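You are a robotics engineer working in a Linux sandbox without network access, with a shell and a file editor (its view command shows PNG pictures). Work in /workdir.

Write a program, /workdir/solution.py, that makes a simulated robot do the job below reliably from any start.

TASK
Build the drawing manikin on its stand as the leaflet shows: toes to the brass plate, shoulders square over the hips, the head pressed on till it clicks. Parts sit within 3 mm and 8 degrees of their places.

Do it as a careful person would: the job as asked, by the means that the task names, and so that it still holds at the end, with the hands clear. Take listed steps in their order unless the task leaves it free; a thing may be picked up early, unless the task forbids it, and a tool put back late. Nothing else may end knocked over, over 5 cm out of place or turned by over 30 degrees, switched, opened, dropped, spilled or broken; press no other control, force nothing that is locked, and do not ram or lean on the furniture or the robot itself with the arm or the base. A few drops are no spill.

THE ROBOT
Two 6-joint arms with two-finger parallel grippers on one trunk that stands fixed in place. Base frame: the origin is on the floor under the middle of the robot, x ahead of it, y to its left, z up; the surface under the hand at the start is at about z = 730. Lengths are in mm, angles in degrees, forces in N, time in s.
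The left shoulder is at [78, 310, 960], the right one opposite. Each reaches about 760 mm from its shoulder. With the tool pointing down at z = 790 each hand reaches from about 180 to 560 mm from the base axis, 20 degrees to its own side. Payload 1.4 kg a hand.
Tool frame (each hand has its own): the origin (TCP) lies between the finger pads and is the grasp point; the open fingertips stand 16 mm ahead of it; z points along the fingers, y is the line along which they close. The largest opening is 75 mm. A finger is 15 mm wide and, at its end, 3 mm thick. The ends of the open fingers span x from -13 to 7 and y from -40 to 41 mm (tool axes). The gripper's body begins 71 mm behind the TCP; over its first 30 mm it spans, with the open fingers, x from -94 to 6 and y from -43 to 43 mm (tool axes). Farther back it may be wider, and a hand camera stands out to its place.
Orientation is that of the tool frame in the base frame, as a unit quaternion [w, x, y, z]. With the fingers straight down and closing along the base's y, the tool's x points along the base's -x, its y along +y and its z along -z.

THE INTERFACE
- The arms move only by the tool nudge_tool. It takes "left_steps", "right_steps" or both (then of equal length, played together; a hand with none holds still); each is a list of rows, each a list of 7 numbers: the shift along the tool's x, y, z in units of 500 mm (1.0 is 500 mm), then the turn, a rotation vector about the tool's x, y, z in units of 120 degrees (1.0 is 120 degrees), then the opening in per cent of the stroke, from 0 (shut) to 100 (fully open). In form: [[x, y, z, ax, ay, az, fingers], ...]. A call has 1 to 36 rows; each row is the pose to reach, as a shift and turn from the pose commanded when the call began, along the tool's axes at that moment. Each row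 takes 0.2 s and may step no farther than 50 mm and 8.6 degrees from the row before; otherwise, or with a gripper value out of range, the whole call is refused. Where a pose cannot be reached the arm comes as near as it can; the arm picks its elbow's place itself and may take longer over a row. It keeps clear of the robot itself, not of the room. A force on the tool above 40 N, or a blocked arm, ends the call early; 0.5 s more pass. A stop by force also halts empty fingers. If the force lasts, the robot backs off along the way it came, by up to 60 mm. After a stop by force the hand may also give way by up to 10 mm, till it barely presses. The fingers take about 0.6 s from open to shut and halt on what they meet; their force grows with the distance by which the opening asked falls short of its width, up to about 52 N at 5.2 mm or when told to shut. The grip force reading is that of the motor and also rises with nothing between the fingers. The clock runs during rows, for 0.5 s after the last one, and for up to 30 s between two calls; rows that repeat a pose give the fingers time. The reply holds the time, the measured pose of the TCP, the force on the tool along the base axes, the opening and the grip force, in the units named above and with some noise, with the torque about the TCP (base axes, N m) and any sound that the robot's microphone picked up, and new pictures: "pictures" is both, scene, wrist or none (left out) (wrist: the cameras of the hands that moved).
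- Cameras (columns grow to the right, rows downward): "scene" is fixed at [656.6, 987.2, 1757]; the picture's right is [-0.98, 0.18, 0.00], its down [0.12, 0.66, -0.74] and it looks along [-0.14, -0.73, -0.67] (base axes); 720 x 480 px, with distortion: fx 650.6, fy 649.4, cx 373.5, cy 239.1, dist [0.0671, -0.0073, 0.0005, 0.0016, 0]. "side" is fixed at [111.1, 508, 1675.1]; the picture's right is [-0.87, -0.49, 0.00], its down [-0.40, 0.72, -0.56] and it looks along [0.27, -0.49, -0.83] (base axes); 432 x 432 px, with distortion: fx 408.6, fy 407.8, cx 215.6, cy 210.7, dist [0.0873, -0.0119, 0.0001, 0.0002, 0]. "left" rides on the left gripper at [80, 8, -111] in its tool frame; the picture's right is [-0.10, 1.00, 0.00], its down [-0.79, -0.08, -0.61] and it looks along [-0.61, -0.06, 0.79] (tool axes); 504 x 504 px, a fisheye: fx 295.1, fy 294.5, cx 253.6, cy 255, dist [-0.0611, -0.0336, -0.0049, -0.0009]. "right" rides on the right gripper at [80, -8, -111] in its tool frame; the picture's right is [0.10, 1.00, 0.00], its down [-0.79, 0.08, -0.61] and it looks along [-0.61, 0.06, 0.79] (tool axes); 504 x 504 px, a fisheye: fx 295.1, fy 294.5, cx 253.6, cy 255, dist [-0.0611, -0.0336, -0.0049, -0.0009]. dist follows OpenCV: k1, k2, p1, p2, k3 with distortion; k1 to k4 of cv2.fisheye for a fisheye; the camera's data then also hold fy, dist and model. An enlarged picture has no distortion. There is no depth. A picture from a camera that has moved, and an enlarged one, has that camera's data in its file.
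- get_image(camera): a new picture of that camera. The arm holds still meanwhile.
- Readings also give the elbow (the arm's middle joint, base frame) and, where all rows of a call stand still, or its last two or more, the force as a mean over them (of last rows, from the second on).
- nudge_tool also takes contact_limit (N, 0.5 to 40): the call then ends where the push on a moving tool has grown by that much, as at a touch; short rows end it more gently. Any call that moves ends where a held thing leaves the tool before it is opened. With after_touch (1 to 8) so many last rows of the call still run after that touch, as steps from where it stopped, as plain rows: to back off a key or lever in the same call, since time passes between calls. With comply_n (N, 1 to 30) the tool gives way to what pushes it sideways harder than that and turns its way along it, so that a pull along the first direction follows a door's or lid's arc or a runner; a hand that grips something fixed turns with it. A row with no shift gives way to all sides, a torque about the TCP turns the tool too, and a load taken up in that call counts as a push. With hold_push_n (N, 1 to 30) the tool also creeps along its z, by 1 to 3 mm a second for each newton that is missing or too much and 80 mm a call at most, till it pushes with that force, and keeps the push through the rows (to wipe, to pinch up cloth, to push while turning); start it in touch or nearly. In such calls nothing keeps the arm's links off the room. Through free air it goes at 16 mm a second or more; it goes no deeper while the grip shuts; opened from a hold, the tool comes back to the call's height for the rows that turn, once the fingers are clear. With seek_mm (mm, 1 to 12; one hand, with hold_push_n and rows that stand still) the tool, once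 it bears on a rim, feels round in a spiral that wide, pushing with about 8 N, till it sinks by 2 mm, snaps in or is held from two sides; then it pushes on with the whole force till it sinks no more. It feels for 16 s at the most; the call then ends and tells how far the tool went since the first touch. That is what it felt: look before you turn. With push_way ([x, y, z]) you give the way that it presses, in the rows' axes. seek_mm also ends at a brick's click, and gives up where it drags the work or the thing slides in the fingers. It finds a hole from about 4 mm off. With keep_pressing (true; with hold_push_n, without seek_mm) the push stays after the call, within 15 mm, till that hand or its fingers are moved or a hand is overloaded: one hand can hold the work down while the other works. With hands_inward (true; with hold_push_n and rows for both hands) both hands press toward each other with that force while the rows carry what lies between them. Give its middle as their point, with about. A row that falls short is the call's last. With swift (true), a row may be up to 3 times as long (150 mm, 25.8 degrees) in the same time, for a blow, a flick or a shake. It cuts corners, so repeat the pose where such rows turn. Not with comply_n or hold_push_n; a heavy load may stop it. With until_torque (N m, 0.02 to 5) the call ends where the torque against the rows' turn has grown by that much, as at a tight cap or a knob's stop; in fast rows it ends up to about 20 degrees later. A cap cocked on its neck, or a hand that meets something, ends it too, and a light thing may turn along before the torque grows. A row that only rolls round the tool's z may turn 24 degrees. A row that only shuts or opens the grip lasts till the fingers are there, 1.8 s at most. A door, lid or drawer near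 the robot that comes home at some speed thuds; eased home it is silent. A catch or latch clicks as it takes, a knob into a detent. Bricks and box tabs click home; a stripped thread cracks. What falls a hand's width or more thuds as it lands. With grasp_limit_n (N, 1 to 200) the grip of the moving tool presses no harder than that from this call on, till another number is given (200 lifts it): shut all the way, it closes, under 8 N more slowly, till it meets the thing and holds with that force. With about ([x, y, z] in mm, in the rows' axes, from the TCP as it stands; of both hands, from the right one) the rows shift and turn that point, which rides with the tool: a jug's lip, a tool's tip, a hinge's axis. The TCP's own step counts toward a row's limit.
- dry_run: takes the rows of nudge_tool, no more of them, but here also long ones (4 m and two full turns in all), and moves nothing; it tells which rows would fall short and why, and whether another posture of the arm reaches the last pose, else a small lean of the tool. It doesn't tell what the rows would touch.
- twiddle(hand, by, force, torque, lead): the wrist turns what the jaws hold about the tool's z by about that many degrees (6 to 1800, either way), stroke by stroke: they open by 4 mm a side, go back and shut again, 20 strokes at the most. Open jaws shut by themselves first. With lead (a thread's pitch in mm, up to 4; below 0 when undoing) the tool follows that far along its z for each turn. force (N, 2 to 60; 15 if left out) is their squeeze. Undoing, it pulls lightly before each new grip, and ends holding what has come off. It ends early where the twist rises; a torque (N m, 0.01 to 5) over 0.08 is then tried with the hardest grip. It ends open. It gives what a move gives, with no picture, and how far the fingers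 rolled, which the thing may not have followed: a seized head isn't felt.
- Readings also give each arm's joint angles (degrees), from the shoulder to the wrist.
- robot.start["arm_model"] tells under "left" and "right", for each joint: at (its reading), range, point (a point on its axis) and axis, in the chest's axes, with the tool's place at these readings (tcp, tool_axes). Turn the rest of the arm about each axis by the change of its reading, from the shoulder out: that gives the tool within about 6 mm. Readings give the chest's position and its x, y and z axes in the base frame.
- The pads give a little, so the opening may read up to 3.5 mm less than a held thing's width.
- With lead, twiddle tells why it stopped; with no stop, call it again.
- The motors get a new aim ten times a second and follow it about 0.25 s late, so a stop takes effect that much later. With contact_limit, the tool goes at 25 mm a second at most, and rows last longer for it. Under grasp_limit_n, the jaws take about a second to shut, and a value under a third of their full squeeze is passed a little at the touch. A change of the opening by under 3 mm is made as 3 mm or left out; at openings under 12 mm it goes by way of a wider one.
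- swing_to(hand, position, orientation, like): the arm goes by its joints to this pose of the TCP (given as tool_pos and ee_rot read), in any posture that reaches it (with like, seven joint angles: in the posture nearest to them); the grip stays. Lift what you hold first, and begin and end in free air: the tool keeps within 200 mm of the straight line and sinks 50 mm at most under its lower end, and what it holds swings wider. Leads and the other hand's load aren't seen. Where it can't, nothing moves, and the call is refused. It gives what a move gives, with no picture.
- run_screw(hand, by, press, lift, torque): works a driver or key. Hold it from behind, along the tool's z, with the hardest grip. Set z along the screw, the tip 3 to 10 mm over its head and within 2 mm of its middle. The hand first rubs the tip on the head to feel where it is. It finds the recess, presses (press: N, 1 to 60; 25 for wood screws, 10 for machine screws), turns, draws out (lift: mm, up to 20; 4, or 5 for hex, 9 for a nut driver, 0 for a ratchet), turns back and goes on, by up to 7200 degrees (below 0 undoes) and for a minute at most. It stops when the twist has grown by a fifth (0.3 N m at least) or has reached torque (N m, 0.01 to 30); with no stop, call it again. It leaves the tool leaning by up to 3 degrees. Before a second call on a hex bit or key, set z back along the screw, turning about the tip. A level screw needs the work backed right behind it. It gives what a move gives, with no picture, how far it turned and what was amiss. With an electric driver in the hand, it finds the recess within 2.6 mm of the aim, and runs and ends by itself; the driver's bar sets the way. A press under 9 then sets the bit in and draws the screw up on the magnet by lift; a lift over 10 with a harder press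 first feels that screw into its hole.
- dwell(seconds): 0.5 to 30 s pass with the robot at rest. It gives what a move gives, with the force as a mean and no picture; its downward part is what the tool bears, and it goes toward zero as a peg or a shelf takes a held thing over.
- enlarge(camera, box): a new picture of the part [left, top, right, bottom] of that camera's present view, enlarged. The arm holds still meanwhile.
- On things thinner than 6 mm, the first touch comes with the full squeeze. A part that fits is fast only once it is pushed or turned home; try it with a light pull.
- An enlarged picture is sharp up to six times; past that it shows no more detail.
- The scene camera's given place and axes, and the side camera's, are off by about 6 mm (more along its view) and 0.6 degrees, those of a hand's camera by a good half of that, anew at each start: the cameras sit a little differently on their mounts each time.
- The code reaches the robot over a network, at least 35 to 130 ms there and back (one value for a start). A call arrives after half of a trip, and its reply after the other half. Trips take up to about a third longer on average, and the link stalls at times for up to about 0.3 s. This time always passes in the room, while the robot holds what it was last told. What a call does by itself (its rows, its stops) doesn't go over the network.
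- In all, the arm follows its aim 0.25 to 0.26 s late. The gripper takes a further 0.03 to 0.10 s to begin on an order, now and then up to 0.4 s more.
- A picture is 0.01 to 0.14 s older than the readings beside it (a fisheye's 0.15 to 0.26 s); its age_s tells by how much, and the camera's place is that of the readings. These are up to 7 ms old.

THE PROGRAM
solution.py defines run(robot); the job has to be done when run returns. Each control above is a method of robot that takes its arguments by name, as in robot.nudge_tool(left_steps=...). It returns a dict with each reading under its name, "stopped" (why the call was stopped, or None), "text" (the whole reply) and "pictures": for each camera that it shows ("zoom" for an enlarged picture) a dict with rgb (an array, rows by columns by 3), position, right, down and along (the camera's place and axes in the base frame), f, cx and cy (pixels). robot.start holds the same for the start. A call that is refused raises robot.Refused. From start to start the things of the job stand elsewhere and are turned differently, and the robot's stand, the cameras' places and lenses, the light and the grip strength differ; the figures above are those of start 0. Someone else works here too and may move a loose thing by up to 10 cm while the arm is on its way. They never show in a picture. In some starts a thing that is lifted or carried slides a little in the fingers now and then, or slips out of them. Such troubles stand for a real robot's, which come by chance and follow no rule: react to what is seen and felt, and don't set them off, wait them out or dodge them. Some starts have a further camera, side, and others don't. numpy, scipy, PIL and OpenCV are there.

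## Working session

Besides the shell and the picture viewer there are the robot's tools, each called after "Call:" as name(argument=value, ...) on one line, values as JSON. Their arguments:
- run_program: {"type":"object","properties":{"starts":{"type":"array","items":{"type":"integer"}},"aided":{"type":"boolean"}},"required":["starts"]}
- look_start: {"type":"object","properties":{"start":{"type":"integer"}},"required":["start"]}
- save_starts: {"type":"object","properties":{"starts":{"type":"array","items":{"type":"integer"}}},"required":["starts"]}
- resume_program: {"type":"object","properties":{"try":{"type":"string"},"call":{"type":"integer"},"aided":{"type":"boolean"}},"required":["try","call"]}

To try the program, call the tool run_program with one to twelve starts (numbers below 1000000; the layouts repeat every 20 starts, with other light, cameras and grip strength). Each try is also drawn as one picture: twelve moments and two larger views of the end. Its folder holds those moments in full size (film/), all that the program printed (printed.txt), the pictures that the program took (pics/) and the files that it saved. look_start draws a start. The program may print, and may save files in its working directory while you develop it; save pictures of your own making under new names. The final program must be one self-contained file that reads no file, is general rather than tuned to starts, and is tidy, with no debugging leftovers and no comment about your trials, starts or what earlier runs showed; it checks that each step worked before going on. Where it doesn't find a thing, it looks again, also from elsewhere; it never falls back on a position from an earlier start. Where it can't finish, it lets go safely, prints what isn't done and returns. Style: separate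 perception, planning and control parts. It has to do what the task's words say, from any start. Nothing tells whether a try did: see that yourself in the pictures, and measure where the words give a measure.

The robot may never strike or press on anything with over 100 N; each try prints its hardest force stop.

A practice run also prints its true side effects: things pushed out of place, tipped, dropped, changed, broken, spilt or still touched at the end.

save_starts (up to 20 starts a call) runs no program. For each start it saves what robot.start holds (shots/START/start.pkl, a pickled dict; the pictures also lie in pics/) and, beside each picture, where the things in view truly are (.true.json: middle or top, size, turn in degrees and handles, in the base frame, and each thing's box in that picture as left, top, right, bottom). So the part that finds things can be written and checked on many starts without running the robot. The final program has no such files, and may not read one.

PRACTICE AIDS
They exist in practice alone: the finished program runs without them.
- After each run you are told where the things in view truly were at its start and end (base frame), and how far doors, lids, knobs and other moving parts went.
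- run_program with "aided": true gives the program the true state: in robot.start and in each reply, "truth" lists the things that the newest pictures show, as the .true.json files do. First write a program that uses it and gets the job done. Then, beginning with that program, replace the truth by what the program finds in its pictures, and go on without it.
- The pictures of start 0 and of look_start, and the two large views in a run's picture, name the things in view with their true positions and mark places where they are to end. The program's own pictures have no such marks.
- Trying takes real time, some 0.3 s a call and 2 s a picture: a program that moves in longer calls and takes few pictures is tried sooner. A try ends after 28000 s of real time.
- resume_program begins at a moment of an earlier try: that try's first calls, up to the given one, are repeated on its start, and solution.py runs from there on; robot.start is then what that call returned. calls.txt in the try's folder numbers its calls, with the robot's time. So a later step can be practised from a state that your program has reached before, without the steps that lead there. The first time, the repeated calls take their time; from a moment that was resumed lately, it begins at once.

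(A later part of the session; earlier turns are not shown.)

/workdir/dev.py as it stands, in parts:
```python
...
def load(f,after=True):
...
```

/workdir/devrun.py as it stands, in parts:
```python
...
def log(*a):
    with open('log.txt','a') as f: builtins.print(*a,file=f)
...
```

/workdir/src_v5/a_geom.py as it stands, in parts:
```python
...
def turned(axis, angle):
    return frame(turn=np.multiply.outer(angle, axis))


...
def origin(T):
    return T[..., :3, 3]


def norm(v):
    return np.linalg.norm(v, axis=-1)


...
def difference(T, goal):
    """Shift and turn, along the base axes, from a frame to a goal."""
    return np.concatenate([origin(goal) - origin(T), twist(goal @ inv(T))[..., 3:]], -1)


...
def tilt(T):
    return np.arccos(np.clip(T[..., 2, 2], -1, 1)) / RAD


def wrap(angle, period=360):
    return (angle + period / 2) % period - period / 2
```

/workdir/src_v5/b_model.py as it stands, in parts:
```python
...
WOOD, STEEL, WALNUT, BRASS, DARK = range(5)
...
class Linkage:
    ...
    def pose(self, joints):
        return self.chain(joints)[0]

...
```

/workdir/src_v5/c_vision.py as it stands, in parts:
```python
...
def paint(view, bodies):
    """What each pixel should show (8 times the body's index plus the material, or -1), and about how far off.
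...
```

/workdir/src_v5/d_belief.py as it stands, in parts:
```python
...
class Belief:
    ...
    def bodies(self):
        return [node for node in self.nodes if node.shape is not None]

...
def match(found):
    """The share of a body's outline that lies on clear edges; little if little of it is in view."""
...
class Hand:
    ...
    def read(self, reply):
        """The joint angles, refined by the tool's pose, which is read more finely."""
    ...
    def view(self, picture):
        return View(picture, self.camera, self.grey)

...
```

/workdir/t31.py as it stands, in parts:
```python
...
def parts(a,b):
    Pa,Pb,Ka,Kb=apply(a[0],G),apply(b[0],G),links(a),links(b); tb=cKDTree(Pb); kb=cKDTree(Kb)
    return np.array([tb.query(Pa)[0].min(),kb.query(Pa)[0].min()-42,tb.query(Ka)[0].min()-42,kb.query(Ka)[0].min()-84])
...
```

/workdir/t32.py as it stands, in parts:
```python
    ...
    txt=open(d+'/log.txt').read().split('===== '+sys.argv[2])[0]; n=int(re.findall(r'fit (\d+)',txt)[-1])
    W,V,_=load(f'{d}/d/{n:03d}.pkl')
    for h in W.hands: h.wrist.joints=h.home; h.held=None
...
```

View /workdir/runs/035_start34/film.png

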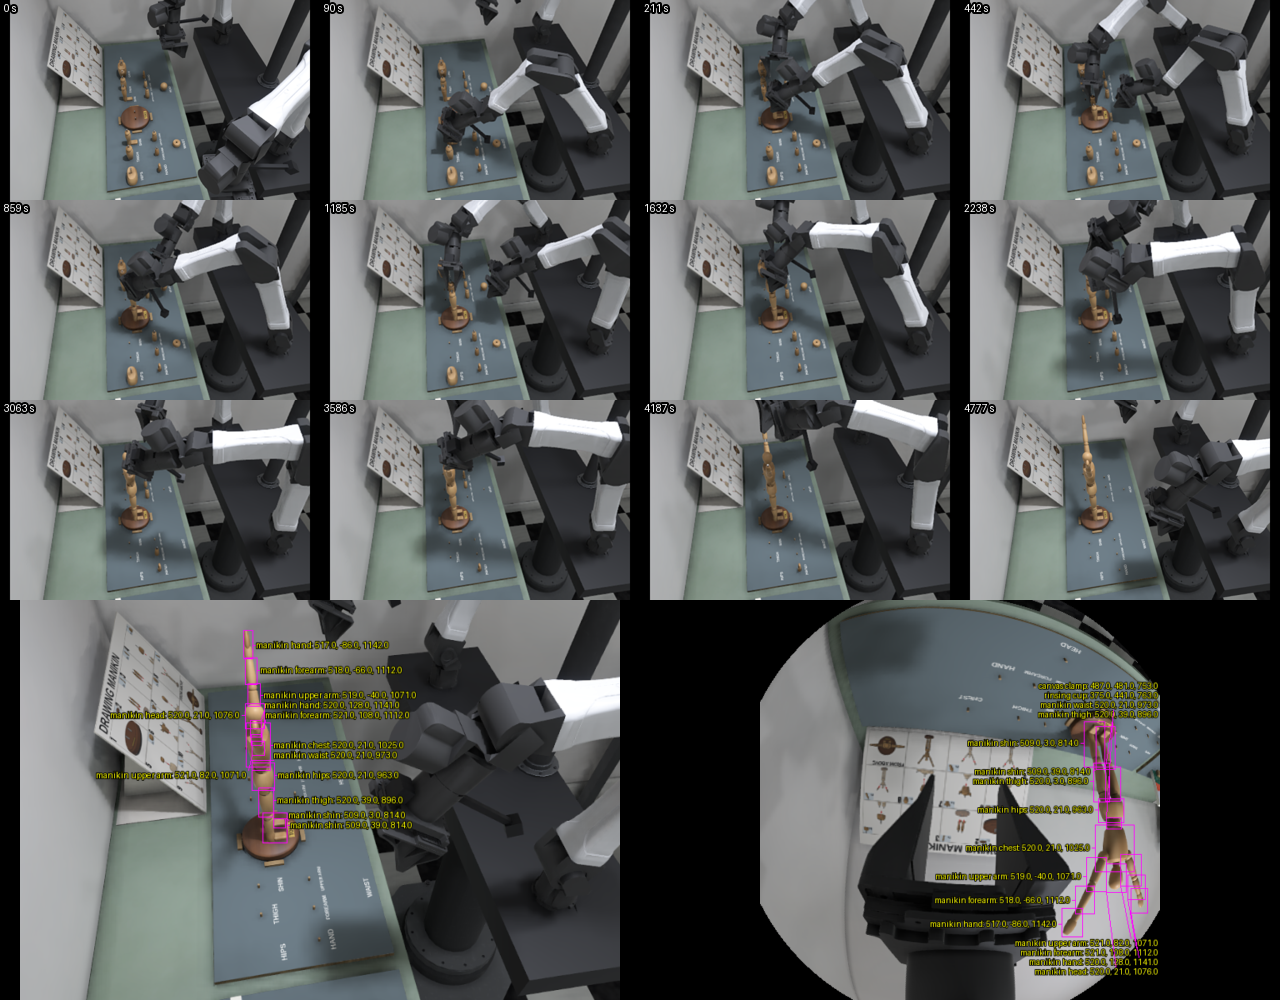

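```bash
cd /workdir && cat > t33.py <<'E'
import re,sys,glob,numpy as np
np.set_printoptions(precision=1,suppress=True,linewidth=200)
R={}
for d in sorted(glob.glob(f'runs/{sys.argv[1]}_start*')):
    L=open(d+'/log.txt').read().split('===== left hand')[-1]
    for m in re.finditer(r'measure_at t=\S+ c=\d+ ([a-z ]+) \[([^\]]+)\].* m (\S+)',L):
        e=np.array(m[2].split(),float); R.setdefault(m[1],[]).append((np.linalg.norm(e[:3]),np.linalg.norm(e[3:]),float(m[3])))
for k,v in R.items():
    v=np.array(v); print(f'{k:16}','mm',v[:,0].mean().round(1),v[:,0].max().round(1),'deg',v[:,1].mean().round(1),v[:,1].max().round(1),'match min',v[:,2].min())
E
python3 t33.py 035; grep -v "fit " runs/035_start39/log.txt | sed -n '/PLAN right shin/,/===== right shin/p' | cut -c1-175 | head -90
```

```text
right shin       mm 0.3 0.6 deg 0.7 1.9 match min 0.86
left shin        mm 0.5 1.0 deg 1.3 6.7 match min 0.86
right thigh      mm 0.7 0.8 deg 0.7 2.0 match min 0.9
left thigh       mm 0.5 0.8 deg 0.1 0.2 match min 0.91
hips             mm 0.3 0.4 deg 0.7 1.2 match min 0.96
waist            mm 0.2 0.4 deg 0.6 1.5 match min 0.95
chest            mm 0.7 0.9 deg 0.5 1.2 match min 0.88
head             mm 0.2 0.2 deg 0.2 0.3 match min 0.99
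right upper arm  mm 0.4 0.5 deg 1.6 1.8 match min 0.96
left upper arm   mm 0.3 0.4 deg 1.6 1.7 match min 0.94
right forearm    mm 0.3 0.5 deg 1.8 2.1 match min 0.93
left forearm     mm 0.2 0.3 deg 1.6 1.7 match min 0.96
right hand       mm 0.2 0.4 deg 2.0 4.2 match min 0.97
left hand        mm 0.4 0.5 deg 1.7 3.1 match min 0.94
  PLAN right shin [556. 152. 741.] tilt 0 left (-120, 42) 1.0 (array([399.,  -5., 741.]), 0) 33
  creep t=112.8 c=49 [-0.16 -0.21 -0.75]
  take_hold t=118.2 c=53 left width 20.5 22 39.3
  pick t=120.8 c=57 (-120, 42) off [-0.58 -0.22 -1.29] inhand [ 0.39 -0.11  0.16  0.67 -0.3   4.53] m 0.68 
  set_down t=154.8 c=68
  creep t=223.4 c=85 [-0.23  0.13 -0.28]
  take_hold t=229.3 c=89 right width 20.5 22 38.6
  pick t=231.7 c=93 (45, 50) off [-0.97 -0.84 -0.19] inhand [  0.2   -0.77   0.23  -0.98  -0.15 -15.09] m 0.56 
  fetch t=231.7 c=93
  bring t=243.7 c=96 (65, 51) 7.4 [ 31.  45.  82.  11.  66. -23.] watch (-15, 50)
  measure_at t=244.5 c=99 right shin [-11.05  -2.01  32.91  -0.43   6.11 -51.68] gap 18.9 m 0.75 lean [0. 0. 0.] own [ -3.1   1.6   0.1  -0.2   5.8 -51.5] 
  measure_at t=246.5 c=102 right shin [-11.04  -1.94  32.95  -0.42   6.36 -52.7 ] gap 19.0 m 0.75 lean [0. 0. 0.] own [ -3.1   1.7   0.   -0.2   6.1 -52.5] 
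  measure_at t=248.5 c=105 right shin [-10.9   -2.04  33.03  -0.35   6.22 -52.59] gap 19.0 m 0.74 lean [0. 0. 0.] own [ -3.1   1.7   0.   -0.1   6.  -52.4] 
  measure_at t=250.4 c=108 right shin [-10.81  -2.13  33.03  -0.42   6.3  -52.65] gap 19.0 m 0.75 lean [0. 0. 0.] own [ -3.1   1.6   0.   -0.2   6.1 -52.4] 
  measure_at t=252.4 c=111 right shin [-10.84  -2.12  33.1   -0.37   6.19 -52.55] gap 19.1 m 0.73 lean [0. 0. 0.] own [ -3.2   1.7   0.   -0.1   6.  -52.3] 
  measure_at t=254.4 c=114 right shin [-10.69  -2.22  33.14  -0.38   6.26 -52.54] gap 19.1 m 0.73 lean [0. 0. 0.] own [ -3.2   1.7   0.   -0.2   6.1 -52.3] 
  measure_at t=256.3 c=117 right shin [-10.89  -2.34  33.09  -0.56   6.74 -52.43] gap 19.1 m 0.75 lean [0. 0. 0.] own [ -3.5   1.7  -0.1  -0.4   6.5 -52.2] 
  measure_at t=258.2 c=120 right shin [-10.9   -2.26  33.09  -0.54   6.87 -52.54] gap 19.1 m 0.75 lean [0. 0. 0.] own [ -3.7   1.7  -0.1  -0.3   6.6 -52.3] 
  measure_at t=260.2 c=123 right shin [-10.71  -2.46  33.14  -0.62   6.93 -52.5 ] gap 19.1 m 0.75 lean [0. 0. 0.] own [ -3.6   1.6  -0.1  -0.4   6.7 -52.2] 
  measure_at t=262.2 c=126 right shin [-10.53  -2.52  33.16  -0.63   6.87 -52.54] gap 19.2 m 0.77 lean [0. 0. 0.] own [ -3.6   1.6  -0.2  -0.4   6.6 -52.2] 
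  measure_at t=264.2 c=129 right shin [-10.51  -2.52  33.23  -0.6    6.86 -52.58] gap 19.2 m 0.75 lean [0. 0. 0.] own [ -3.7   1.6  -0.1  -0.4   6.6 -52.3] 
  measure_at t=266.2 c=132 right shin [-10.24  -2.59  33.28  -0.63   6.86 -52.55] gap 19.3 m 0.75 lean [0. 0. 0.] own [ -3.5   1.6  -0.1  -0.5   6.6 -52.2] 
  measure_at t=268.1 c=135 right shin [-10.16  -2.6   33.34  -0.61   6.8  -52.57] gap 19.3 m 0.76 lean [0. 0. 0.] own [ -3.5   1.6  -0.2  -0.5   6.6 -52.3] 
  measure_at t=270.1 c=138 right shin [-10.    -2.63  33.36  -0.6    6.82 -52.52] gap 19.4 m 0.76 lean [0. 0. 0.] own [ -3.4   1.6  -0.2  -0.5   6.6 -52.2] 
  measure_at t=272.1 c=141 right shin [ -9.76  -2.73  33.38  -0.65   6.81 -52.54] gap 19.4 m 0.76 lean [0. 0. 0.] own [ -3.3   1.6  -0.2  -0.5   6.6 -52.2] 
  measure_at t=274.2 c=144 right shin [ -9.64  -2.81  33.41  -0.59   6.74 -52.49] gap 19.4 m 0.76 lean [0. 0. 0.] own [ -3.2   1.5  -0.2  -0.5   6.5 -52.2] 
  measure_at t=276.2 c=147 right shin [ -9.65  -2.83  33.43  -0.55   6.69 -52.42] gap 19.4 m 0.76 lean [0. 0. 0.] own [ -3.3   1.5  -0.2  -0.4   6.5 -52.1] 
  measure_at t=278.1 c=150 right shin [ -9.71  -2.88  33.44  -0.5    6.67 -52.32] gap 19.4 m 0.75 lean [0. 0. 0.] own [ -3.4   1.5  -0.1  -0.4   6.5 -52. ] 
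  measure_at t=279.9 c=153 right shin [ -9.56  -2.96  33.43  -0.52   6.76 -52.43] gap 19.4 m 0.77 lean [0. 0. 0.] own [ -3.3   1.6  -0.2  -0.4   6.5 -52.1] 
  measure_at t=281.8 c=156 right shin [ -9.4   -3.05  33.41  -0.53   6.7  -52.46] gap 19.4 m 0.77 lean [0. 0. 0.] own [ -3.2   1.6  -0.2  -0.4   6.5 -52.1] 
  measure_at t=283.6 c=159 right shin [ -9.3   -3.12  33.38  -0.58   6.72 -52.53] gap 19.4 m 0.75 lean [0. 0. 0.] own [ -3.2   1.6  -0.2  -0.5   6.5 -52.2] 
  measure_at t=285.4 c=162 right shin [ -9.08  -3.24  33.45  -0.55   6.67 -52.51] gap 19.4 m 0.76 lean [0. 0. 0.] own [ -3.1   1.6  -0.3  -0.4   6.5 -52.1] 
  measure_at t=287.3 c=165 right shin [ -8.95  -3.31  33.5   -0.55   6.63 -52.47] gap 19.5 m 0.76 lean [0. 0. 0.] own [ -3.    1.5  -0.3  -0.5   6.4 -52.1] 
  measure_at t=289.4 c=168 right shin [ -8.86  -3.35  33.57  -0.53   6.62 -52.53] gap 19.6 m 0.76 lean [0. 0. 0.] own [ -3.1   1.5  -0.2  -0.4   6.4 -52.1] 
  measure_at t=291.3 c=171 right shin [ -8.45  -3.42  33.73  -0.37   6.07 -52.55] gap 19.7 m 0.75 lean [0. 0. 0.] own [ -2.7   1.5  -0.1  -0.3   5.9 -52.1] 
  measure_at t=293.2 c=174 right shin [ -8.16  -3.5   33.79  -0.3    5.94 -52.52] gap 19.8 m 0.76 lean [0. 0. 0.] own [ -2.6   1.5  -0.1  -0.2   5.8 -52.1] 
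  measure_at t=295.1 c=177 right shin [ -8.08  -3.58  33.84  -0.31   5.9  -52.48] gap 19.8 m 0.76 lean [0. 0. 0.] own [ -2.5   1.5  -0.1  -0.3   5.7 -52.1] 
  measure_at t=296.9 c=180 right shin [ -8.32  -3.63  33.72  -0.47   6.53 -52.43] gap 19.7 m 0.75 lean [0. 0. 0.] own [ -2.8   1.4  -0.2  -0.4   6.4 -52. ] 
  measure_at t=298.9 c=183 right shin [ -8.36  -3.65  33.73  -0.45   6.59 -52.36] gap 19.7 m 0.75 lean [0. 0. 0.] own [ -3.    1.5  -0.2  -0.4   6.4 -51.9] 
  measure_at t=300.8 c=186 right shin [ -8.33  -3.7   33.77  -0.48   6.58 -52.34] gap 19.8 m 0.77 lean [0. 0. 0.] own [ -3.    1.5  -0.2  -0.4   6.4 -51.9] 
  !engage Trouble the right shin does not go onto its pin
  !mount Trouble the right shin does not go onto its pin
  recover t=308.7 c=192
  set_down t=337.4 c=202
  put_away t=337.4 c=202
  !bring Trouble the right hand cannot set the shin down as it holds it
  !mount Trouble the right hand cannot set the shin down as it holds it
  recover t=340.5 c=204
  PLAN right shin [560. -72. 740.] tilt 0 right (15, 50) 0.4 None 6
  creep t=395.8 c=221 [ 0.06 -0.31  0.27]
  take_hold t=400.9 c=225 right width 20.3 22 39.3
  pick t=403.4 c=227 (15, 50) off [-0.91 -0.14 -0.49] inhand [-0.77 -0.17  0.18 -0.27  0.59 -0.37] m 0.97 
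  fetch t=403.4 c=227
  bring t=412.8 c=230 (15, 51) 0.8 [ 41.  43.  87.   6. 110.  16.] watch (-75, 51)
  measure_at t=413.7 c=233 right shin [-9.43 -1.82 26.63 -0.54  0.09  1.37] gap 12.6 m 0.83 lean [0. 0. 0.] own [ 0.2 -0.2 -0.1  0.1 -0.4 -0. ] 
  measure_at t=416.8 c=237 right shin [-3.35 -2.48 17.04 -0.42  0.46 -0.15] gap 3.0 m 0.92 lean [0. 0. 0.] own [ 0.2 -0.1 -0.   0.2 -0.4 -0.2] 
  measure_at t=419.6 c=241 right shin [-0.61  0.72 20.77  0.02  0.19  0.46] gap 6.8 m 0.91 lean [0. 0. 0.] own [ 0.2 -0.2 -0.1  0.  -0.2  0.3] 
  creep t=537.3 c=266 [0.49 0.6  0.14]
  measure_at t=538.2 c=269 right shin [-0.55 -0.27 15.97 -0.38  0.48  0.34] gap 2.0 m 0.94 lean [0. 0. 0.] own [ 0.  -0.3  0.2 -0.1 -0.2  0. ] 
  creep t=542.1 c=272 [ 0.71 -0.2   0.26]
  measure_at t=542.9 c=275 right shin [-0.56 -0.33 15.98 -0.47  0.77  0.83] gap 2.0 m 0.92 lean [0. 0. 0.] own [-0.1 -0.4  0.3 -0.2  0.1  0.5] 
  creep t=558.8 c=279 [-0.07 -0.09  0.24]
  measure_at t=559.6 c=282 right shin [-0.04 -0.21 15.65 -0.5   0.69  1.47] gap 1.6 m 0.96 lean [0. 0. 0.] own [-0.1 -0.5  0.4 -0.2  0.   1.2] 
  creep t=647.0 c=300 [-0.1   0.36  0.14]
  measure_at t=647.8 c=303 right shin [-0.23  0.1  10.7  -0.55  0.79  0.53] gap -3.3 m 0.96 lean [0. 0. 0.] own [-0.1 -0.4  0.3 -0.1 -0.1  0.3] 
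  engage t=647.8 c=303
  measure_at t=650.2 c=306 right shin [ 0.16  0.17 -0.88  0.31 -0.27 -1.28] gap -14.9 m 0.88 lean [0. 0. 0.] own [-0.2 -0.5 -0.6 -0.1 -0.5 -0.9] 
  lower t=650.2 c=306
  measure_at t=652.3 c=309 right shin [-0.03 -0.23 -0.01  0.01  0.18 -0.39] gap -14.0 m 0.87 lean [0. 0. 0.] own [-0.  -0.2 -0.   0.   0.2 -0.4] 
  let_go t=652.3 c=309 IDEAL right shin [('right s', [-0.0, -0.2, -0.0, 0.0, 0.2, -0.4])]
  mount t=652.3 c=309
  fill t=665.5 c=312 ===== right shin real 541 cpu 119 None
```

```bash
cd /workdir && head -60 runs/035_start39/log.txt | cut -c1-250; for s in 31 32 33 34 35 36 37 38 39 40 41 42; do echo $s $(sed -n '/===== left hand/,$p' runs/035_start$s/log.txt | grep "measure_at.*left shin" | cut -c1-170); done
```

```text
      fit 1 t=0 f:0.91 f:0.83
      fit 2 t=0 f:0.80 f:0.95
      fit 3 t=3.8 f:0.97 f:0.92
      fit 4 t=3.8 upper arm:1.00
  identify t=3.8 c=3 [486. 113. 782.] upper arm:0.79 hand:0.50 hand:0.49 1
  identify t=3.8 c=4 [483. 251. 752.] forearm:0.53 upper arm:0.48 hand:0.40 1
      fit 5 t=3.8 thigh:0.89
  identify t=3.8 c=5 [485. 182. 763.] thigh:0.59 head:0.42 hand:0.42 2
      fit 6 t=3.8 waist:1.00
  identify t=3.8 c=6 [382. 154. 757.] head:0.57 waist:0.48 hand:0.43 3
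  identify t=3.8 c=7 [606. 179. 796.] thigh:0.36 waist:0.23 head:0.20 3
      fit 7 t=3.8 shin:0.92
  identify t=3.8 c=8 [603. 108. 780.] shin:0.72 shin:0.60 thigh:0.46 4
      fit 8 t=3.8 hips:0.96
  identify t=3.8 c=9 [597. 261. 758.] hips:0.74 hips:0.59 chest:0.28 5
  identify t=3.8 c=10 [575. 113. 778.] shin:0.40 shin:0.33 thigh:0.26 5
      fit 9 t=14.0 upper arm:0.95 thigh:0.91 waist:0.50 shin:0.74 hips:0.55 f:0.87 f:0.98
      fit 10 t=14.0 stand:0.86
  identify t=14.0 c=13 [514.  26. 755.] stand:0.65 stand:0.56 6
      fit 11 t=14.0 head:0.99
  identify t=14.0 c=14 [ 374. -123.  764.] head:0.78 waist:0.47 hand:0.44 7
      fit 12 t=14.0 shin:0.97
  identify t=14.0 c=15 [548. -84. 786.] shin:0.83 shin:0.71 forearm:0.47 8
      fit 13 t=14.0 hand:1.00
  identify t=14.0 c=16 [ 457. -215.  758.] hand:0.83 hand:0.77 forearm:0.49 9
      fit 14 t=14.0 thigh:0.97
  identify t=14.0 c=17 [ 558. -146.  801.] thigh:0.83 waist:0.46 shin:0.43 10
      fit 15 t=14.0 forearm:0.85
  identify t=14.0 c=18 [ 456. -151.  758.] forearm:0.75 hand:0.70 hand:0.66 11
      fit 16 t=14.0 chest:0.95
  identify t=14.0 c=19 [ 558. -253.  791.] chest:0.75 chest:0.47 hips:0.35 12
      fit 17 t=14.0 upper arm:0.97
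  identify t=14.0 c=20 [456. -85. 783.] upper arm:0.78 hand:0.50 hand:0.48 13
      fit 18 t=24.2 upper arm:0.95 thigh:0.89 waist:0.70 hips:1.00 stand:0.84 shin:0.74 thigh:0.96 forearm:0.60 chest:0.55 upper arm:0.86 f:0.94 f:0.88
      fit 19 t=24.2 forearm:0.86
  identify t=24.2 c=23 [450. 211. 759.] forearm:0.74 hand:0.72 hand:0.70 14
      fit 20 t=24.2 hand:1.00
  identify t=24.2 c=24 [448. 276. 759.] hand:0.83 hand:0.66 forearm:0.60 15
      fit 21 t=29.4 upper arm:0.91 thigh:0.65 shin:0.27 stand:0.78 head:0.91 shin:0.87 hand:0.85 thigh:1.00 forearm:0.60 chest:0.89 upper arm:0.92 f:0.84 f:0.94
      fit 22 t=33.7 upper arm:0.90 thigh:0.97 waist:0.45 shin:0.61 hips:1.00 stand:0.81 head:0.70 shin:0.30 hand:0.39 chest:0.79 upper arm:0.75 forearm:0.80 hand:1.00 f:0.96 f:0.85
      fit 23 t=38.1 upper arm:0.55 thigh:0.41 waist:0.50 hips:0.45 stand:0.62 head:0.90 shin:0.92 hand:1.00 thigh:1.00 forearm:0.75 chest:0.96 upper arm:0.75 hand:0.34 f:0.87 f:0.96
      fit 24 t=41.3 upper arm:0.90 thigh:0.92 waist:0.60 shin:0.45 hips:1.00 stand:0.84 head:0.50 shin:0.84 hand:0.50 thigh:0.95 forearm:0.58 chest:0.87 upper arm:0.80 forearm:0.75 hand:0.85 f:0.96 f:0.88
      fit 25 t=44.5 upper arm:0.60 thigh:0.71 shin:0.44 stand:0.74 head:0.90 shin:0.79 hand:0.80 thigh:1.00 forearm:0.65 chest:0.91 upper arm:0.85 f:0.86 f:0.99
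  survey t=48.4 c=36 [] board 741.1 [('upper arm', 452, 152, 0), ('thigh', 549, 219, 0), ('waist', 369, 184, 0), ('shin', 556, 152, 174), ('hips', 545, 296, 2), ('stand', 521, 39, 2), ('head', 380, -116, 0), ('shin', 561, -75, 2), ('hand', 466, -209,
  PLAN right shin [556. 152. 741.] tilt 0 left (-120, 42) 1.0 (array([399.,  -5., 741.]), 0) 33
      fit 26 t=84.0 upper arm:0.81 thigh:0.81 hips:0.93 forearm:0.75 hand:0.42 f:0.92 f:0.92
      fit 27 t=84.0 thigh:0.86 shin:0.75
      fit 28 t=84.0 thigh:0.84 shin:0.75
      fit 29 t=84.0 thigh:0.83 shin:0.75
      fit 30 t=90.2 thigh:0.87 shin:0.76 hips:0.45
      fit 31 t=90.2 thigh:0.88 shin:0.76 hips:0.40
      fit 32 t=90.2 thigh:0.83 shin:0.76 hips:0.40
  creep t=112.8 c=49 [-0.16 -0.21 -0.75]
      fit 33 t=113.6 thigh:0.84 shin:0.76 hips:0.45
      fit 34 t=113.6 thigh:0.84 shin:0.76 hips:0.45
      fit 35 t=113.6 thigh:0.83 shin:0.77 hips:0.45
  take_hold t=118.2 c=53 left width 20.5 22 39.3
      fit 36 t=120.8 thigh:0.93 shin:0.67 hips:1.00
      fit 37 t=120.8 thigh:0.93 shin:0.68 hips:1.00
      fit 38 t=120.8 thigh:0.93 shin:0.68 hips:1.00
31 measure_at t=3890.6 c=1295 left shin [-0.03 0.1 -0.34 0.13 0.07 2.46] gap -14.3 m 0.91 lean [0. 0. 0.] own [-0. 0.1 -0.9 0.1 0.1 2.5]
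32 measure_at t=3943.9 c=1302 left shin [-0.21 -0.03 -0.38 0.02 -0.02 -0.03] gap -14.4 m 0.9 lean [0. 0. 0.] own [-0.2 -0. -1.1 0. -0. -0. ]
33 measure_at t=5287.5 c=1562 left shin [-0.11 0.04 -0.49 -0.02 -0.08 6.7 ] gap -14.5 m 0.9 lean [0. 0. 0.] own [-0.1 0. -0.5 -0. -0.1 6.7]
34 measure_at t=4744.3 c=1465 left shin [-0.29 -0.09 -0.37 0.03 -0.04 -0.66] gap -14.4 m 0.93 lean [0. 0. 0.] own [-0.3 -0.1 -0.4 0. -0. -0.7]
35 measure_at t=4172.5 c=1295 left shin [ 0.02 0.26 -0.6 0.03 -0.04 -0.47] gap -14.6 m 0.99 lean [0. 0. 0.] own [ 0. 0.3 -1.3 0. -0. -0.5]
36 measure_at t=4046.4 c=1286 left shin [ 0.04 0.04 -0.46 -0.02 -0.03 0.66] gap -14.5 m 0.86 lean [0. 0. 0.] own [ 0. 0. -0.5 -0. -0. 0.7]
37 measure_at t=4829.2 c=1432 left shin [ 0.06 0.35 -0.51 0.08 -0.06 1.15] gap -14.5 m 0.92 lean [0. 0. 0.] own [ 0.1 0.4 -0.5 0.1 -0.1 1.2]
38 measure_at t=4555.3 c=1385 left shin [-0.02 0.03 -0.45 0. 0.01 -0.37] gap -14.4 m 0.92 lean [0. 0. 0.] own [-0. 0. -0.4 0. 0. -0.4]
39 measure_at t=4057.1 c=1443 left shin [-0.28 0.27 -0.88 0.16 0.11 0.87] gap -14.9 m 0.9 lean [0. 0. 0.] own [-0.3 0.3 -0.9 0.2 0.1 0.9]
40 measure_at t=3845.8 c=1314 left shin [ 0.03 -0.18 -0.42 -0.1 -0.07 -0.49] gap -14.4 m 0.99 lean [0. 0. 0.] own [ 0. -0.2 -1. -0.1 -0.1 -0.5]
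41 measure_at t=4656.3 c=1449 left shin [-0.03 0.03 -0.25 0.21 -0.07 -0.26] gap -14.2 m 0.94 lean [0. 0. 0.] own [-0. 0. -0.3 0.2 -0.1 -0.3]
42 measure_at t=4415.4 c=1367 left shin [-0.1 0.19 -0.72 0.06 0.01 1.02] gap -14.7 m 0.95 lean [0. 0. 0.] own [-0.1 0.2 -1.4 0.1 0. 1. ]
```

```bash
cd /workdir && cat mont.py; python3 - <<'E'
import cv2,numpy as np
d='runs/035_start39/d/'
ims=[cv2.resize(cv2.imread(d+f'{n:03d}.jpg'),(500,500)) for n in (3,7,9,22,27,36)]
cv2.imwrite('v.png',np.vstack([np.hstack(ims[:3]),np.hstack(ims[3:])]))
E
```

```text
import sys,cv2,numpy as np
def mont(ims,out,n=3,h=504,names=None):
    L=[]
    for i,im in enumerate(ims):
        nm=names[i] if names else None
        if isinstance(im,str): nm=im.split('/')[-1]; im=cv2.imread(im)
        s=h/max(im.shape[:2]); im=cv2.resize(im,None,fx=s,fy=s,interpolation=cv2.INTER_AREA if s<1 else cv2.INTER_CUBIC)
        c=np.zeros((h,h,3),np.uint8); c[:im.shape[0],:im.shape[1]]=im[:h,:h]
        if nm: cv2.putText(c,nm,(3,14),0,0.5,(0,255,255),1)
        L.append(c)
    while len(L)%n: L.append(np.zeros_like(L[0]))
    cv2.imwrite(out,np.vstack([np.hstack(L[i:i+n]) for i in range(0,len(L),n)]))
if __name__=='__main__':
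    mont(sys.argv[3:],'/workdir/v/m.png',int(sys.argv[1]),int(sys.argv[2]))
```

View /workdir/v.png

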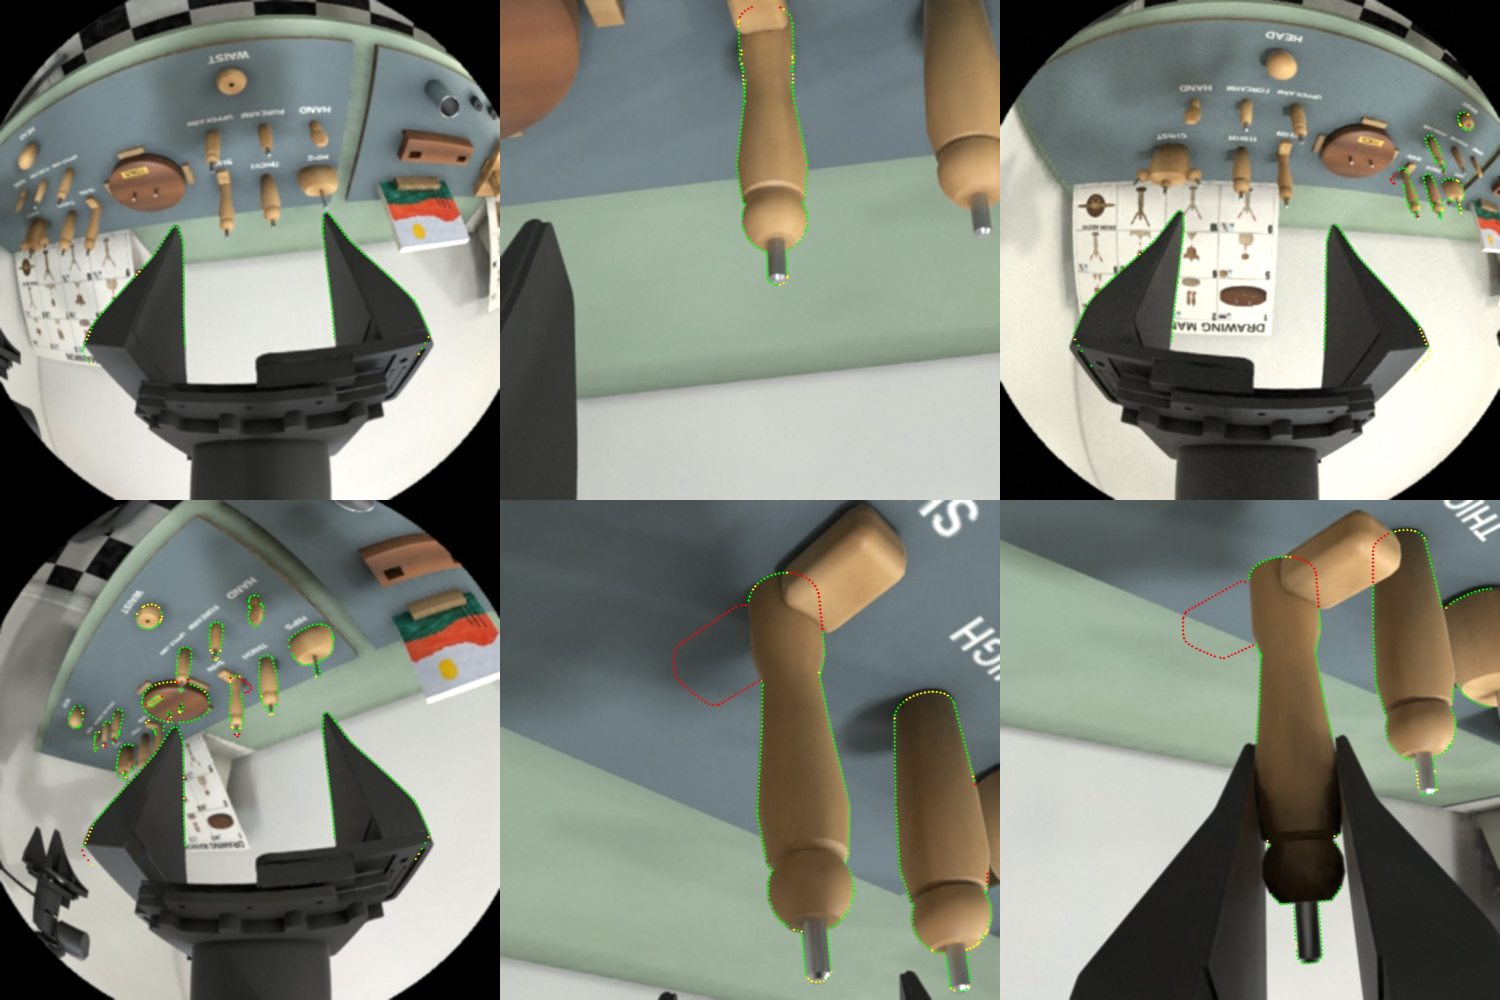

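```bash
cd /workdir && cat > t34.py <<'E'
exec(open('dev.py').read())
import re
def mismatch(view,bodies): return np.abs(view.looks[WOOD]-(paint(view,bodies)[0]%8==WOOD)).sum()
for d in sorted(glob.glob(f'runs/{sys.argv[1]}')):
    L=open(d+'/log.txt').read().splitlines(); out=[]
    for i,l in enumerate(L):
        m=re.match(r'  PLAN ([a-z ]+) \[',l)
        if not m: continue
        name=m[1].replace('left ','').replace('right ','')
        fits=[x for x in L[i+1:i+8] if x.startswith('      fit')]
        if len(fits)<2: continue
        n0,n=int(fits[0].split()[1]),int(fits[1].split()[1])
        W0,_,_=load(f'{d}/d/{n0:03d}.pkl',False); W,V,_=load(f'{d}/d/{n:03d}.pkl'); view=V[0]
        at=np.array(l[l.index('[')+1:l.index(']')].split(),float)
        p0=min([p for p in W0.parts if p.kind.name==name],key=lambda p:norm(origin(p.pose)-at)); p=W.parts[W0.parts.index(p0)]
        ch=difference(p0.pose,p.pose)
        s=f'{name}:{norm(ch[:3]):.0f}/{norm(ch[3:]):.0f}'
        if p.kind.period and tilt(p.pose)<20:
            B=W.belief; pose=p.pose; spins=np.arange(0,p.kind.period,10); area=(paint(view,B.bodies)[0]//8==B.bodies.index(p)).sum(); ms=[]
            for sp in spins:
                p.pose=pose@turned(Z,sp); ms.append(mismatch(view,B.bodies)/area)
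            ms=np.array(ms); ms0=ms-ms.min(); far=np.abs(wrap(spins-spins[ms.argmin()],p.kind.period))>=40
            s+=f' [best {spins[ms.argmin()]} gain {ms0[0]:.2f} farmin {ms0[far].min():.2f}]'
        out.append(s)
    print(d[-7:],' '.join(out))
E
OMP_NUM_THREADS=1 python3 t34.py '035_start*'
```

```text
start31 shin:3/0 [best 0 gain 0.00 farmin 0.21] shin:0/1 [best 0 gain 0.00 farmin 0.22] thigh:0/0 thigh:1/0 hips:1/1 [best 0 gain 0.00 farmin 0.15] waist:1/0 chest:0/0 [best 0 gain 0.00 farmin 0.16] head:1/0 upper arm:1/0 upper arm:2/0 forearm:1/0 forearm:1/0 hand:1/2 [best 10 gain 0.00 farmin 0.06] hand:1/0 [best 0 gain 0.00 farmin 0.08]
start32 shin:1/1 [best 0 gain 0.00 farmin 0.20] shin:0/1 [best 0 gain 0.00 farmin 0.21] thigh:1/0 thigh:0/0 hips:1/0 [best 0 gain 0.00 farmin 0.13] waist:0/0 chest:0/0 [best 0 gain 0.00 farmin 0.17] head:0/0 upper arm:1/0 upper arm:0/0 forearm:1/0 forearm:1/0 hand:2/2 [best 0 gain 0.00 farmin 0.09] hand:0/0 [best 0 gain 0.00 farmin 0.09]
start33 shin:1/1 [best 0 gain 0.00 farmin 0.20] shin:1/0 [best 0 gain 0.00 farmin 0.21] thigh:1/0 thigh:1/0 hips:1/0 [best 0 gain 0.00 farmin 0.14] waist:0/0 chest:0/0 [best 0 gain 0.00 farmin 0.14] head:1/0 upper arm:1/0 upper arm:1/0 forearm:1/0 forearm:1/0 hand:2/1 [best 0 gain 0.00 farmin 0.09] hand:2/0 [best 0 gain 0.00 farmin 0.09]
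start34 shin:4/1 [best 0 gain 0.00 farmin 0.19] shin:2/0 [best 0 gain 0.00 farmin 0.21] thigh:1/0 thigh:0/0 hips:1/1 [best 0 gain 0.00 farmin 0.13] waist:0/0 chest:1/0 [best 0 gain 0.00 farmin 0.15] head:1/0 upper arm:0/0 upper arm:0/0 forearm:1/0 forearm:1/0 hand:2/1 [best 0 gain 0.00 farmin 0.09] hand:2/1 [best 0 gain 0.00 farmin 0.08]
start35 shin:1/1 [best 0 gain 0.00 farmin 0.20] shin:1/1 [best 0 gain 0.00 farmin 0.21] thigh:0/0 thigh:1/0 hips:0/1 [best 0 gain 0.00 farmin 0.15] waist:0/0 chest:0/0 [best 0 gain 0.00 farmin 0.16] head:1/0 upper arm:1/0 upper arm:1/0 forearm:1/0 forearm:1/0 hand:2/2 [best 0 gain 0.00 farmin 0.09] hand:1/1 [best 0 gain 0.00 farmin 0.10]
start36 shin:4/0 [best 0 gain 0.00 farmin 0.19] shin:2/1 [best 0 gain 0.00 farmin 0.21] thigh:1/0 thigh:1/0 hips:3/1 [best 90 gain 0.17 farmin 0.07] hips:1/1 [best 0 gain 0.00 farmin 0.16] waist:0/0 chest:1/0 [best 0 gain 0.00 farmin 0.15] head:0/0 upper arm:1/0 upper arm:0/0 forearm:1/0 forearm:1/0 hand:2/1 [best 0 gain 0.00 farmin 0.10] hand:2/0 [best 0 gain 0.00 farmin 0.09]
start37 shin:1/1 [best 0 gain 0.00 farmin 0.21] shin:0/1 [best 0 gain 0.00 farmin 0.21] thigh:1/0 thigh:1/0 hips:0/1 [best 0 gain 0.00 farmin 0.15] waist:0/0 chest:0/0 [best 0 gain 0.00 farmin 0.15] head:1/0 upper arm:1/0 upper arm:1/0 forearm:2/0 forearm:1/0 hand:1/2 [best 0 gain 0.00 farmin 0.09] hand:2/1 [best 0 gain 0.00 farmin 0.09]
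start38 shin:2/1 [best 0 gain 0.00 farmin 0.21] shin:0/1 [best 0 gain 0.00 farmin 0.21] thigh:1/0 thigh:0/0 hips:1/1 [best 0 gain 0.00 farmin 0.15] waist:0/0 chest:0/0 [best 0 gain 0.00 farmin 0.15] head:1/0 upper arm:1/0 upper arm:0/0 forearm:1/0 forearm:1/0 hand:2/2 [best 0 gain 0.00 farmin 0.09] hand:2/0 [best 0 gain 0.00 farmin 0.09]
start39 shin:8/1 [best 190 gain 0.38 farmin 0.22] shin:0/0 [best 0 gain 0.00 farmin 0.20] shin:2/2 [best 0 gain 0.00 farmin 0.20] thigh:1/0 thigh:1/0 hips:1/0 [best 0 gain 0.00 farmin 0.14] waist:1/0 chest:0/0 [best 0 gain 0.00 farmin 0.16] head:2/0 upper arm:0/0 upper arm:1/0 forearm:1/0 forearm:1/0 hand:1/4 [best 0 gain 0.00 farmin 0.10] hand:1/1 [best 0 gain 0.00 farmin 0.09]
start40 shin:3/0 [best 0 gain 0.00 farmin 0.21] shin:0/1 [best 0 gain 0.00 farmin 0.20] thigh:0/0 thigh:1/0 hips:1/1 [best 0 gain 0.00 farmin 0.13] waist:1/0 chest:1/0 [best 0 gain 0.00 farmin 0.16] head:1/0 upper arm:1/0 upper arm:2/0 forearm:2/0 forearm:1/0 hand:1/3 [best 0 gain 0.00 farmin 0.11] hand:2/1 [best 170 gain 0.00 farmin 0.05]
start41 shin:1/1 [best 0 gain 0.00 farmin 0.20] shin:1/1 [best 0 gain 0.00 farmin 0.21] thigh:1/0 thigh:1/0 hips:0/1 [best 0 gain 0.00 farmin 0.13] waist:0/0 chest:0/0 [best 0 gain 0.00 farmin 0.18] head:2/0 upper arm:1/0 upper arm:2/0 forearm:2/0 forearm:1/0 hand:2/2 [best 0 gain 0.00 farmin 0.09] hand:1/0 [best 0 gain 0.00 farmin 0.09]
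start42 shin:2/0 [best 0 gain 0.00 farmin 0.20] shin:0/0 [best 0 gain 0.00 farmin 0.20] thigh:1/0 thigh:0/0 hips:0/1 [best 0 gain 0.00 farmin 0.15] waist:0/0 chest:0/0 [best 0 gain 0.00 farmin 0.15] head:1/0 upper arm:1/0 upper arm:1/0 forearm:1/0 forearm:1/0 hand:2/2 [best 0 gain 0.00 farmin 0.10] hand:1/0 [best 0 gain 0.00 farmin 0.09]
```

```bash
cd /workdir && for s in 31 32 33 34 35 36 37 38 39 40 41 42; do echo "$s $(grep TEXT runs/035_start$s/log.txt | cut -c1-90 | tr '\n' '|' | cut -c1-300)"; done; sed -n '/PLAN head/,/===== head/p' runs/035_start31/log.txt | grep -v "fit " | cut -c1-190; python3 -c "
import pickle,cv2
b,i,p,a=pickle.load(open('/workdir/runs/035_start39/d/007.pkl','rb')); print(cv2.imdecode(p[0]['rgb'],1).shape,p[0]['f'])"
```

```text
31    TEXT 2334.2 heard: snap|
32    TEXT 2344.9 heard: snap|
33    TEXT 2782.0 heard: snap|
34    TEXT 2962.1 heard: snap|
35    TEXT 2419.4 heard: snap|
36    TEXT 2436.4 heard: snap|
37    TEXT 2291.6 heard: snap|
38    TEXT 2438.1 heard: snap|
39    TEXT 2384.4 heard: snap|
40    TEXT 2323.3 heard: snap|
41    TEXT 2514.0 heard: snap|
42    TEXT 2583.7 heard: snap|
  PLAN head [ 368. -126.  744.] tilt 0 left (-75, 50) 1.1 None 4
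  creep t=2177.2 c=728 [ 0.51 -0.09  0.27]
  take_hold t=2182.3 c=732 left width 28.6 32 38.0
  pick t=2184.7 c=734 (-75, 50) off [ 1.59 -0.14 -1.7 ] inhand [ 0.88 -0.35 -0.23  0.81 -0.9   0.  ] m 0.99 
  fetch t=2184.7 c=734
  bring t=2198.6 c=737 (-31, 51) 1.0 [32. 18. 62. 46. 88. -0.] watch (60, 62)
  measure_at t=2199.4 c=740 head [-26.85  12.49  34.71  -0.73   0.1    0.  ] gap 20.7 m 0.96 lean [ 0.5 -0.   0.8] own [-1.1  0.5  0.3 -0.9 -0.4  0. ] 
  measure_at t=2203.1 c=744 head [-0.09 -0.82 20.39 -0.14 -0.42  0.  ] gap 6.4 m 0.97 lean [ 0.4 -0.2  0.8] own [-1.2  0.5  0.4 -1.  -0.6  0. ] 
  creep t=2249.3 c=755 [0.03 0.09 0.18]
  measure_at t=2250.1 c=758 head [-0.24 -0.15 15.65  0.42 -0.12  0.  ] gap 1.7 m 0.93 lean [ 0.5 -0.3  0.9] own [-1.1  0.6  0.4 -0.8 -0.8  0. ] 
  creep t=2328.1 c=773 [-0.02  0.02 -0.56]
  measure_at t=2328.9 c=776 head [-0.04 -0.22 11.62  0.82  0.14  0.  ] gap -2.4 m 0.96 lean [ 0.7 -0.2  0.9] own [-0.9  0.5  0.4 -0.8 -0.9  0. ] 
  engage t=2328.9 c=776
  press t=2331.0 c=777 [-0.01  0.   -4.  ] [5.5, -4.0, 9.7] [0.04, 0.08, 0.04] [ 513.36   24.95 1062.04] [-0.08  0.45  1.88  3.22 -0.52 -0.29]
  press t=2332.6 c=778 [-0.02  0.   -8.  ] [4.1, -3.5, 13.3] [0.03, 0.09, 0.04] [ 513.99   24.18 1059.95] [-0.07  2.22  2.98  7.48 -0.35 -0.3 ]
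   TEXT 2334.2 heard: snap
  press t=2334.2 c=779 [ -0.03   0.   -11.  ] [2.4, -2.4, 12.3] [0.05, -0.02, 0.02] [ 511.88   25.18 1054.23] [-0.12  3.36  3.37 10.09 -0.24 -0.4 ]
  press t=2335.9 c=780 [0. 0. 0.] [2.3, -0.8, 1.7] [0.05, 0.02, -0.02] [ 508.14   28.2  1088.3 ] [-0.06 -0.03  0.27  0.18 -0.31  0.12]
  measure_at t=2336.7 c=783 head [-0.07 -0.12  0.02  0.53 -0.06  0.  ] gap -14.0 m 0.98 lean [ 1.3 -0.5  0.9] own [-0.7  0.4  0.4 -0.9 -0.8  0. ] 
  measure_at t=2339.2 c=786 head [-0.05 -0.11  0.05  0.52 -0.16  0.  ] gap -13.9 m 0.97 lean [ 1.  -0.4  0.9] own [-0.1 -0.1  0.   0.5 -0.2  0. ] 
  let_go t=2339.2 c=786 IDEAL head [('hips', [0.3, 0.0, 0.1, 0.4, 0.3, 0.6]), ('chest', [0.7, -0.5, 0.9, -0.1, 0.2, 0.3]), ('head', [0.9, -0.5, 0.9, 0.4, 0.1, 0.3])]
  mount t=2339.2 c=786
  fill t=2349.8 c=789 ===== head real 1447 cpu 104 None
(504, 504, 3) 1304.7
```

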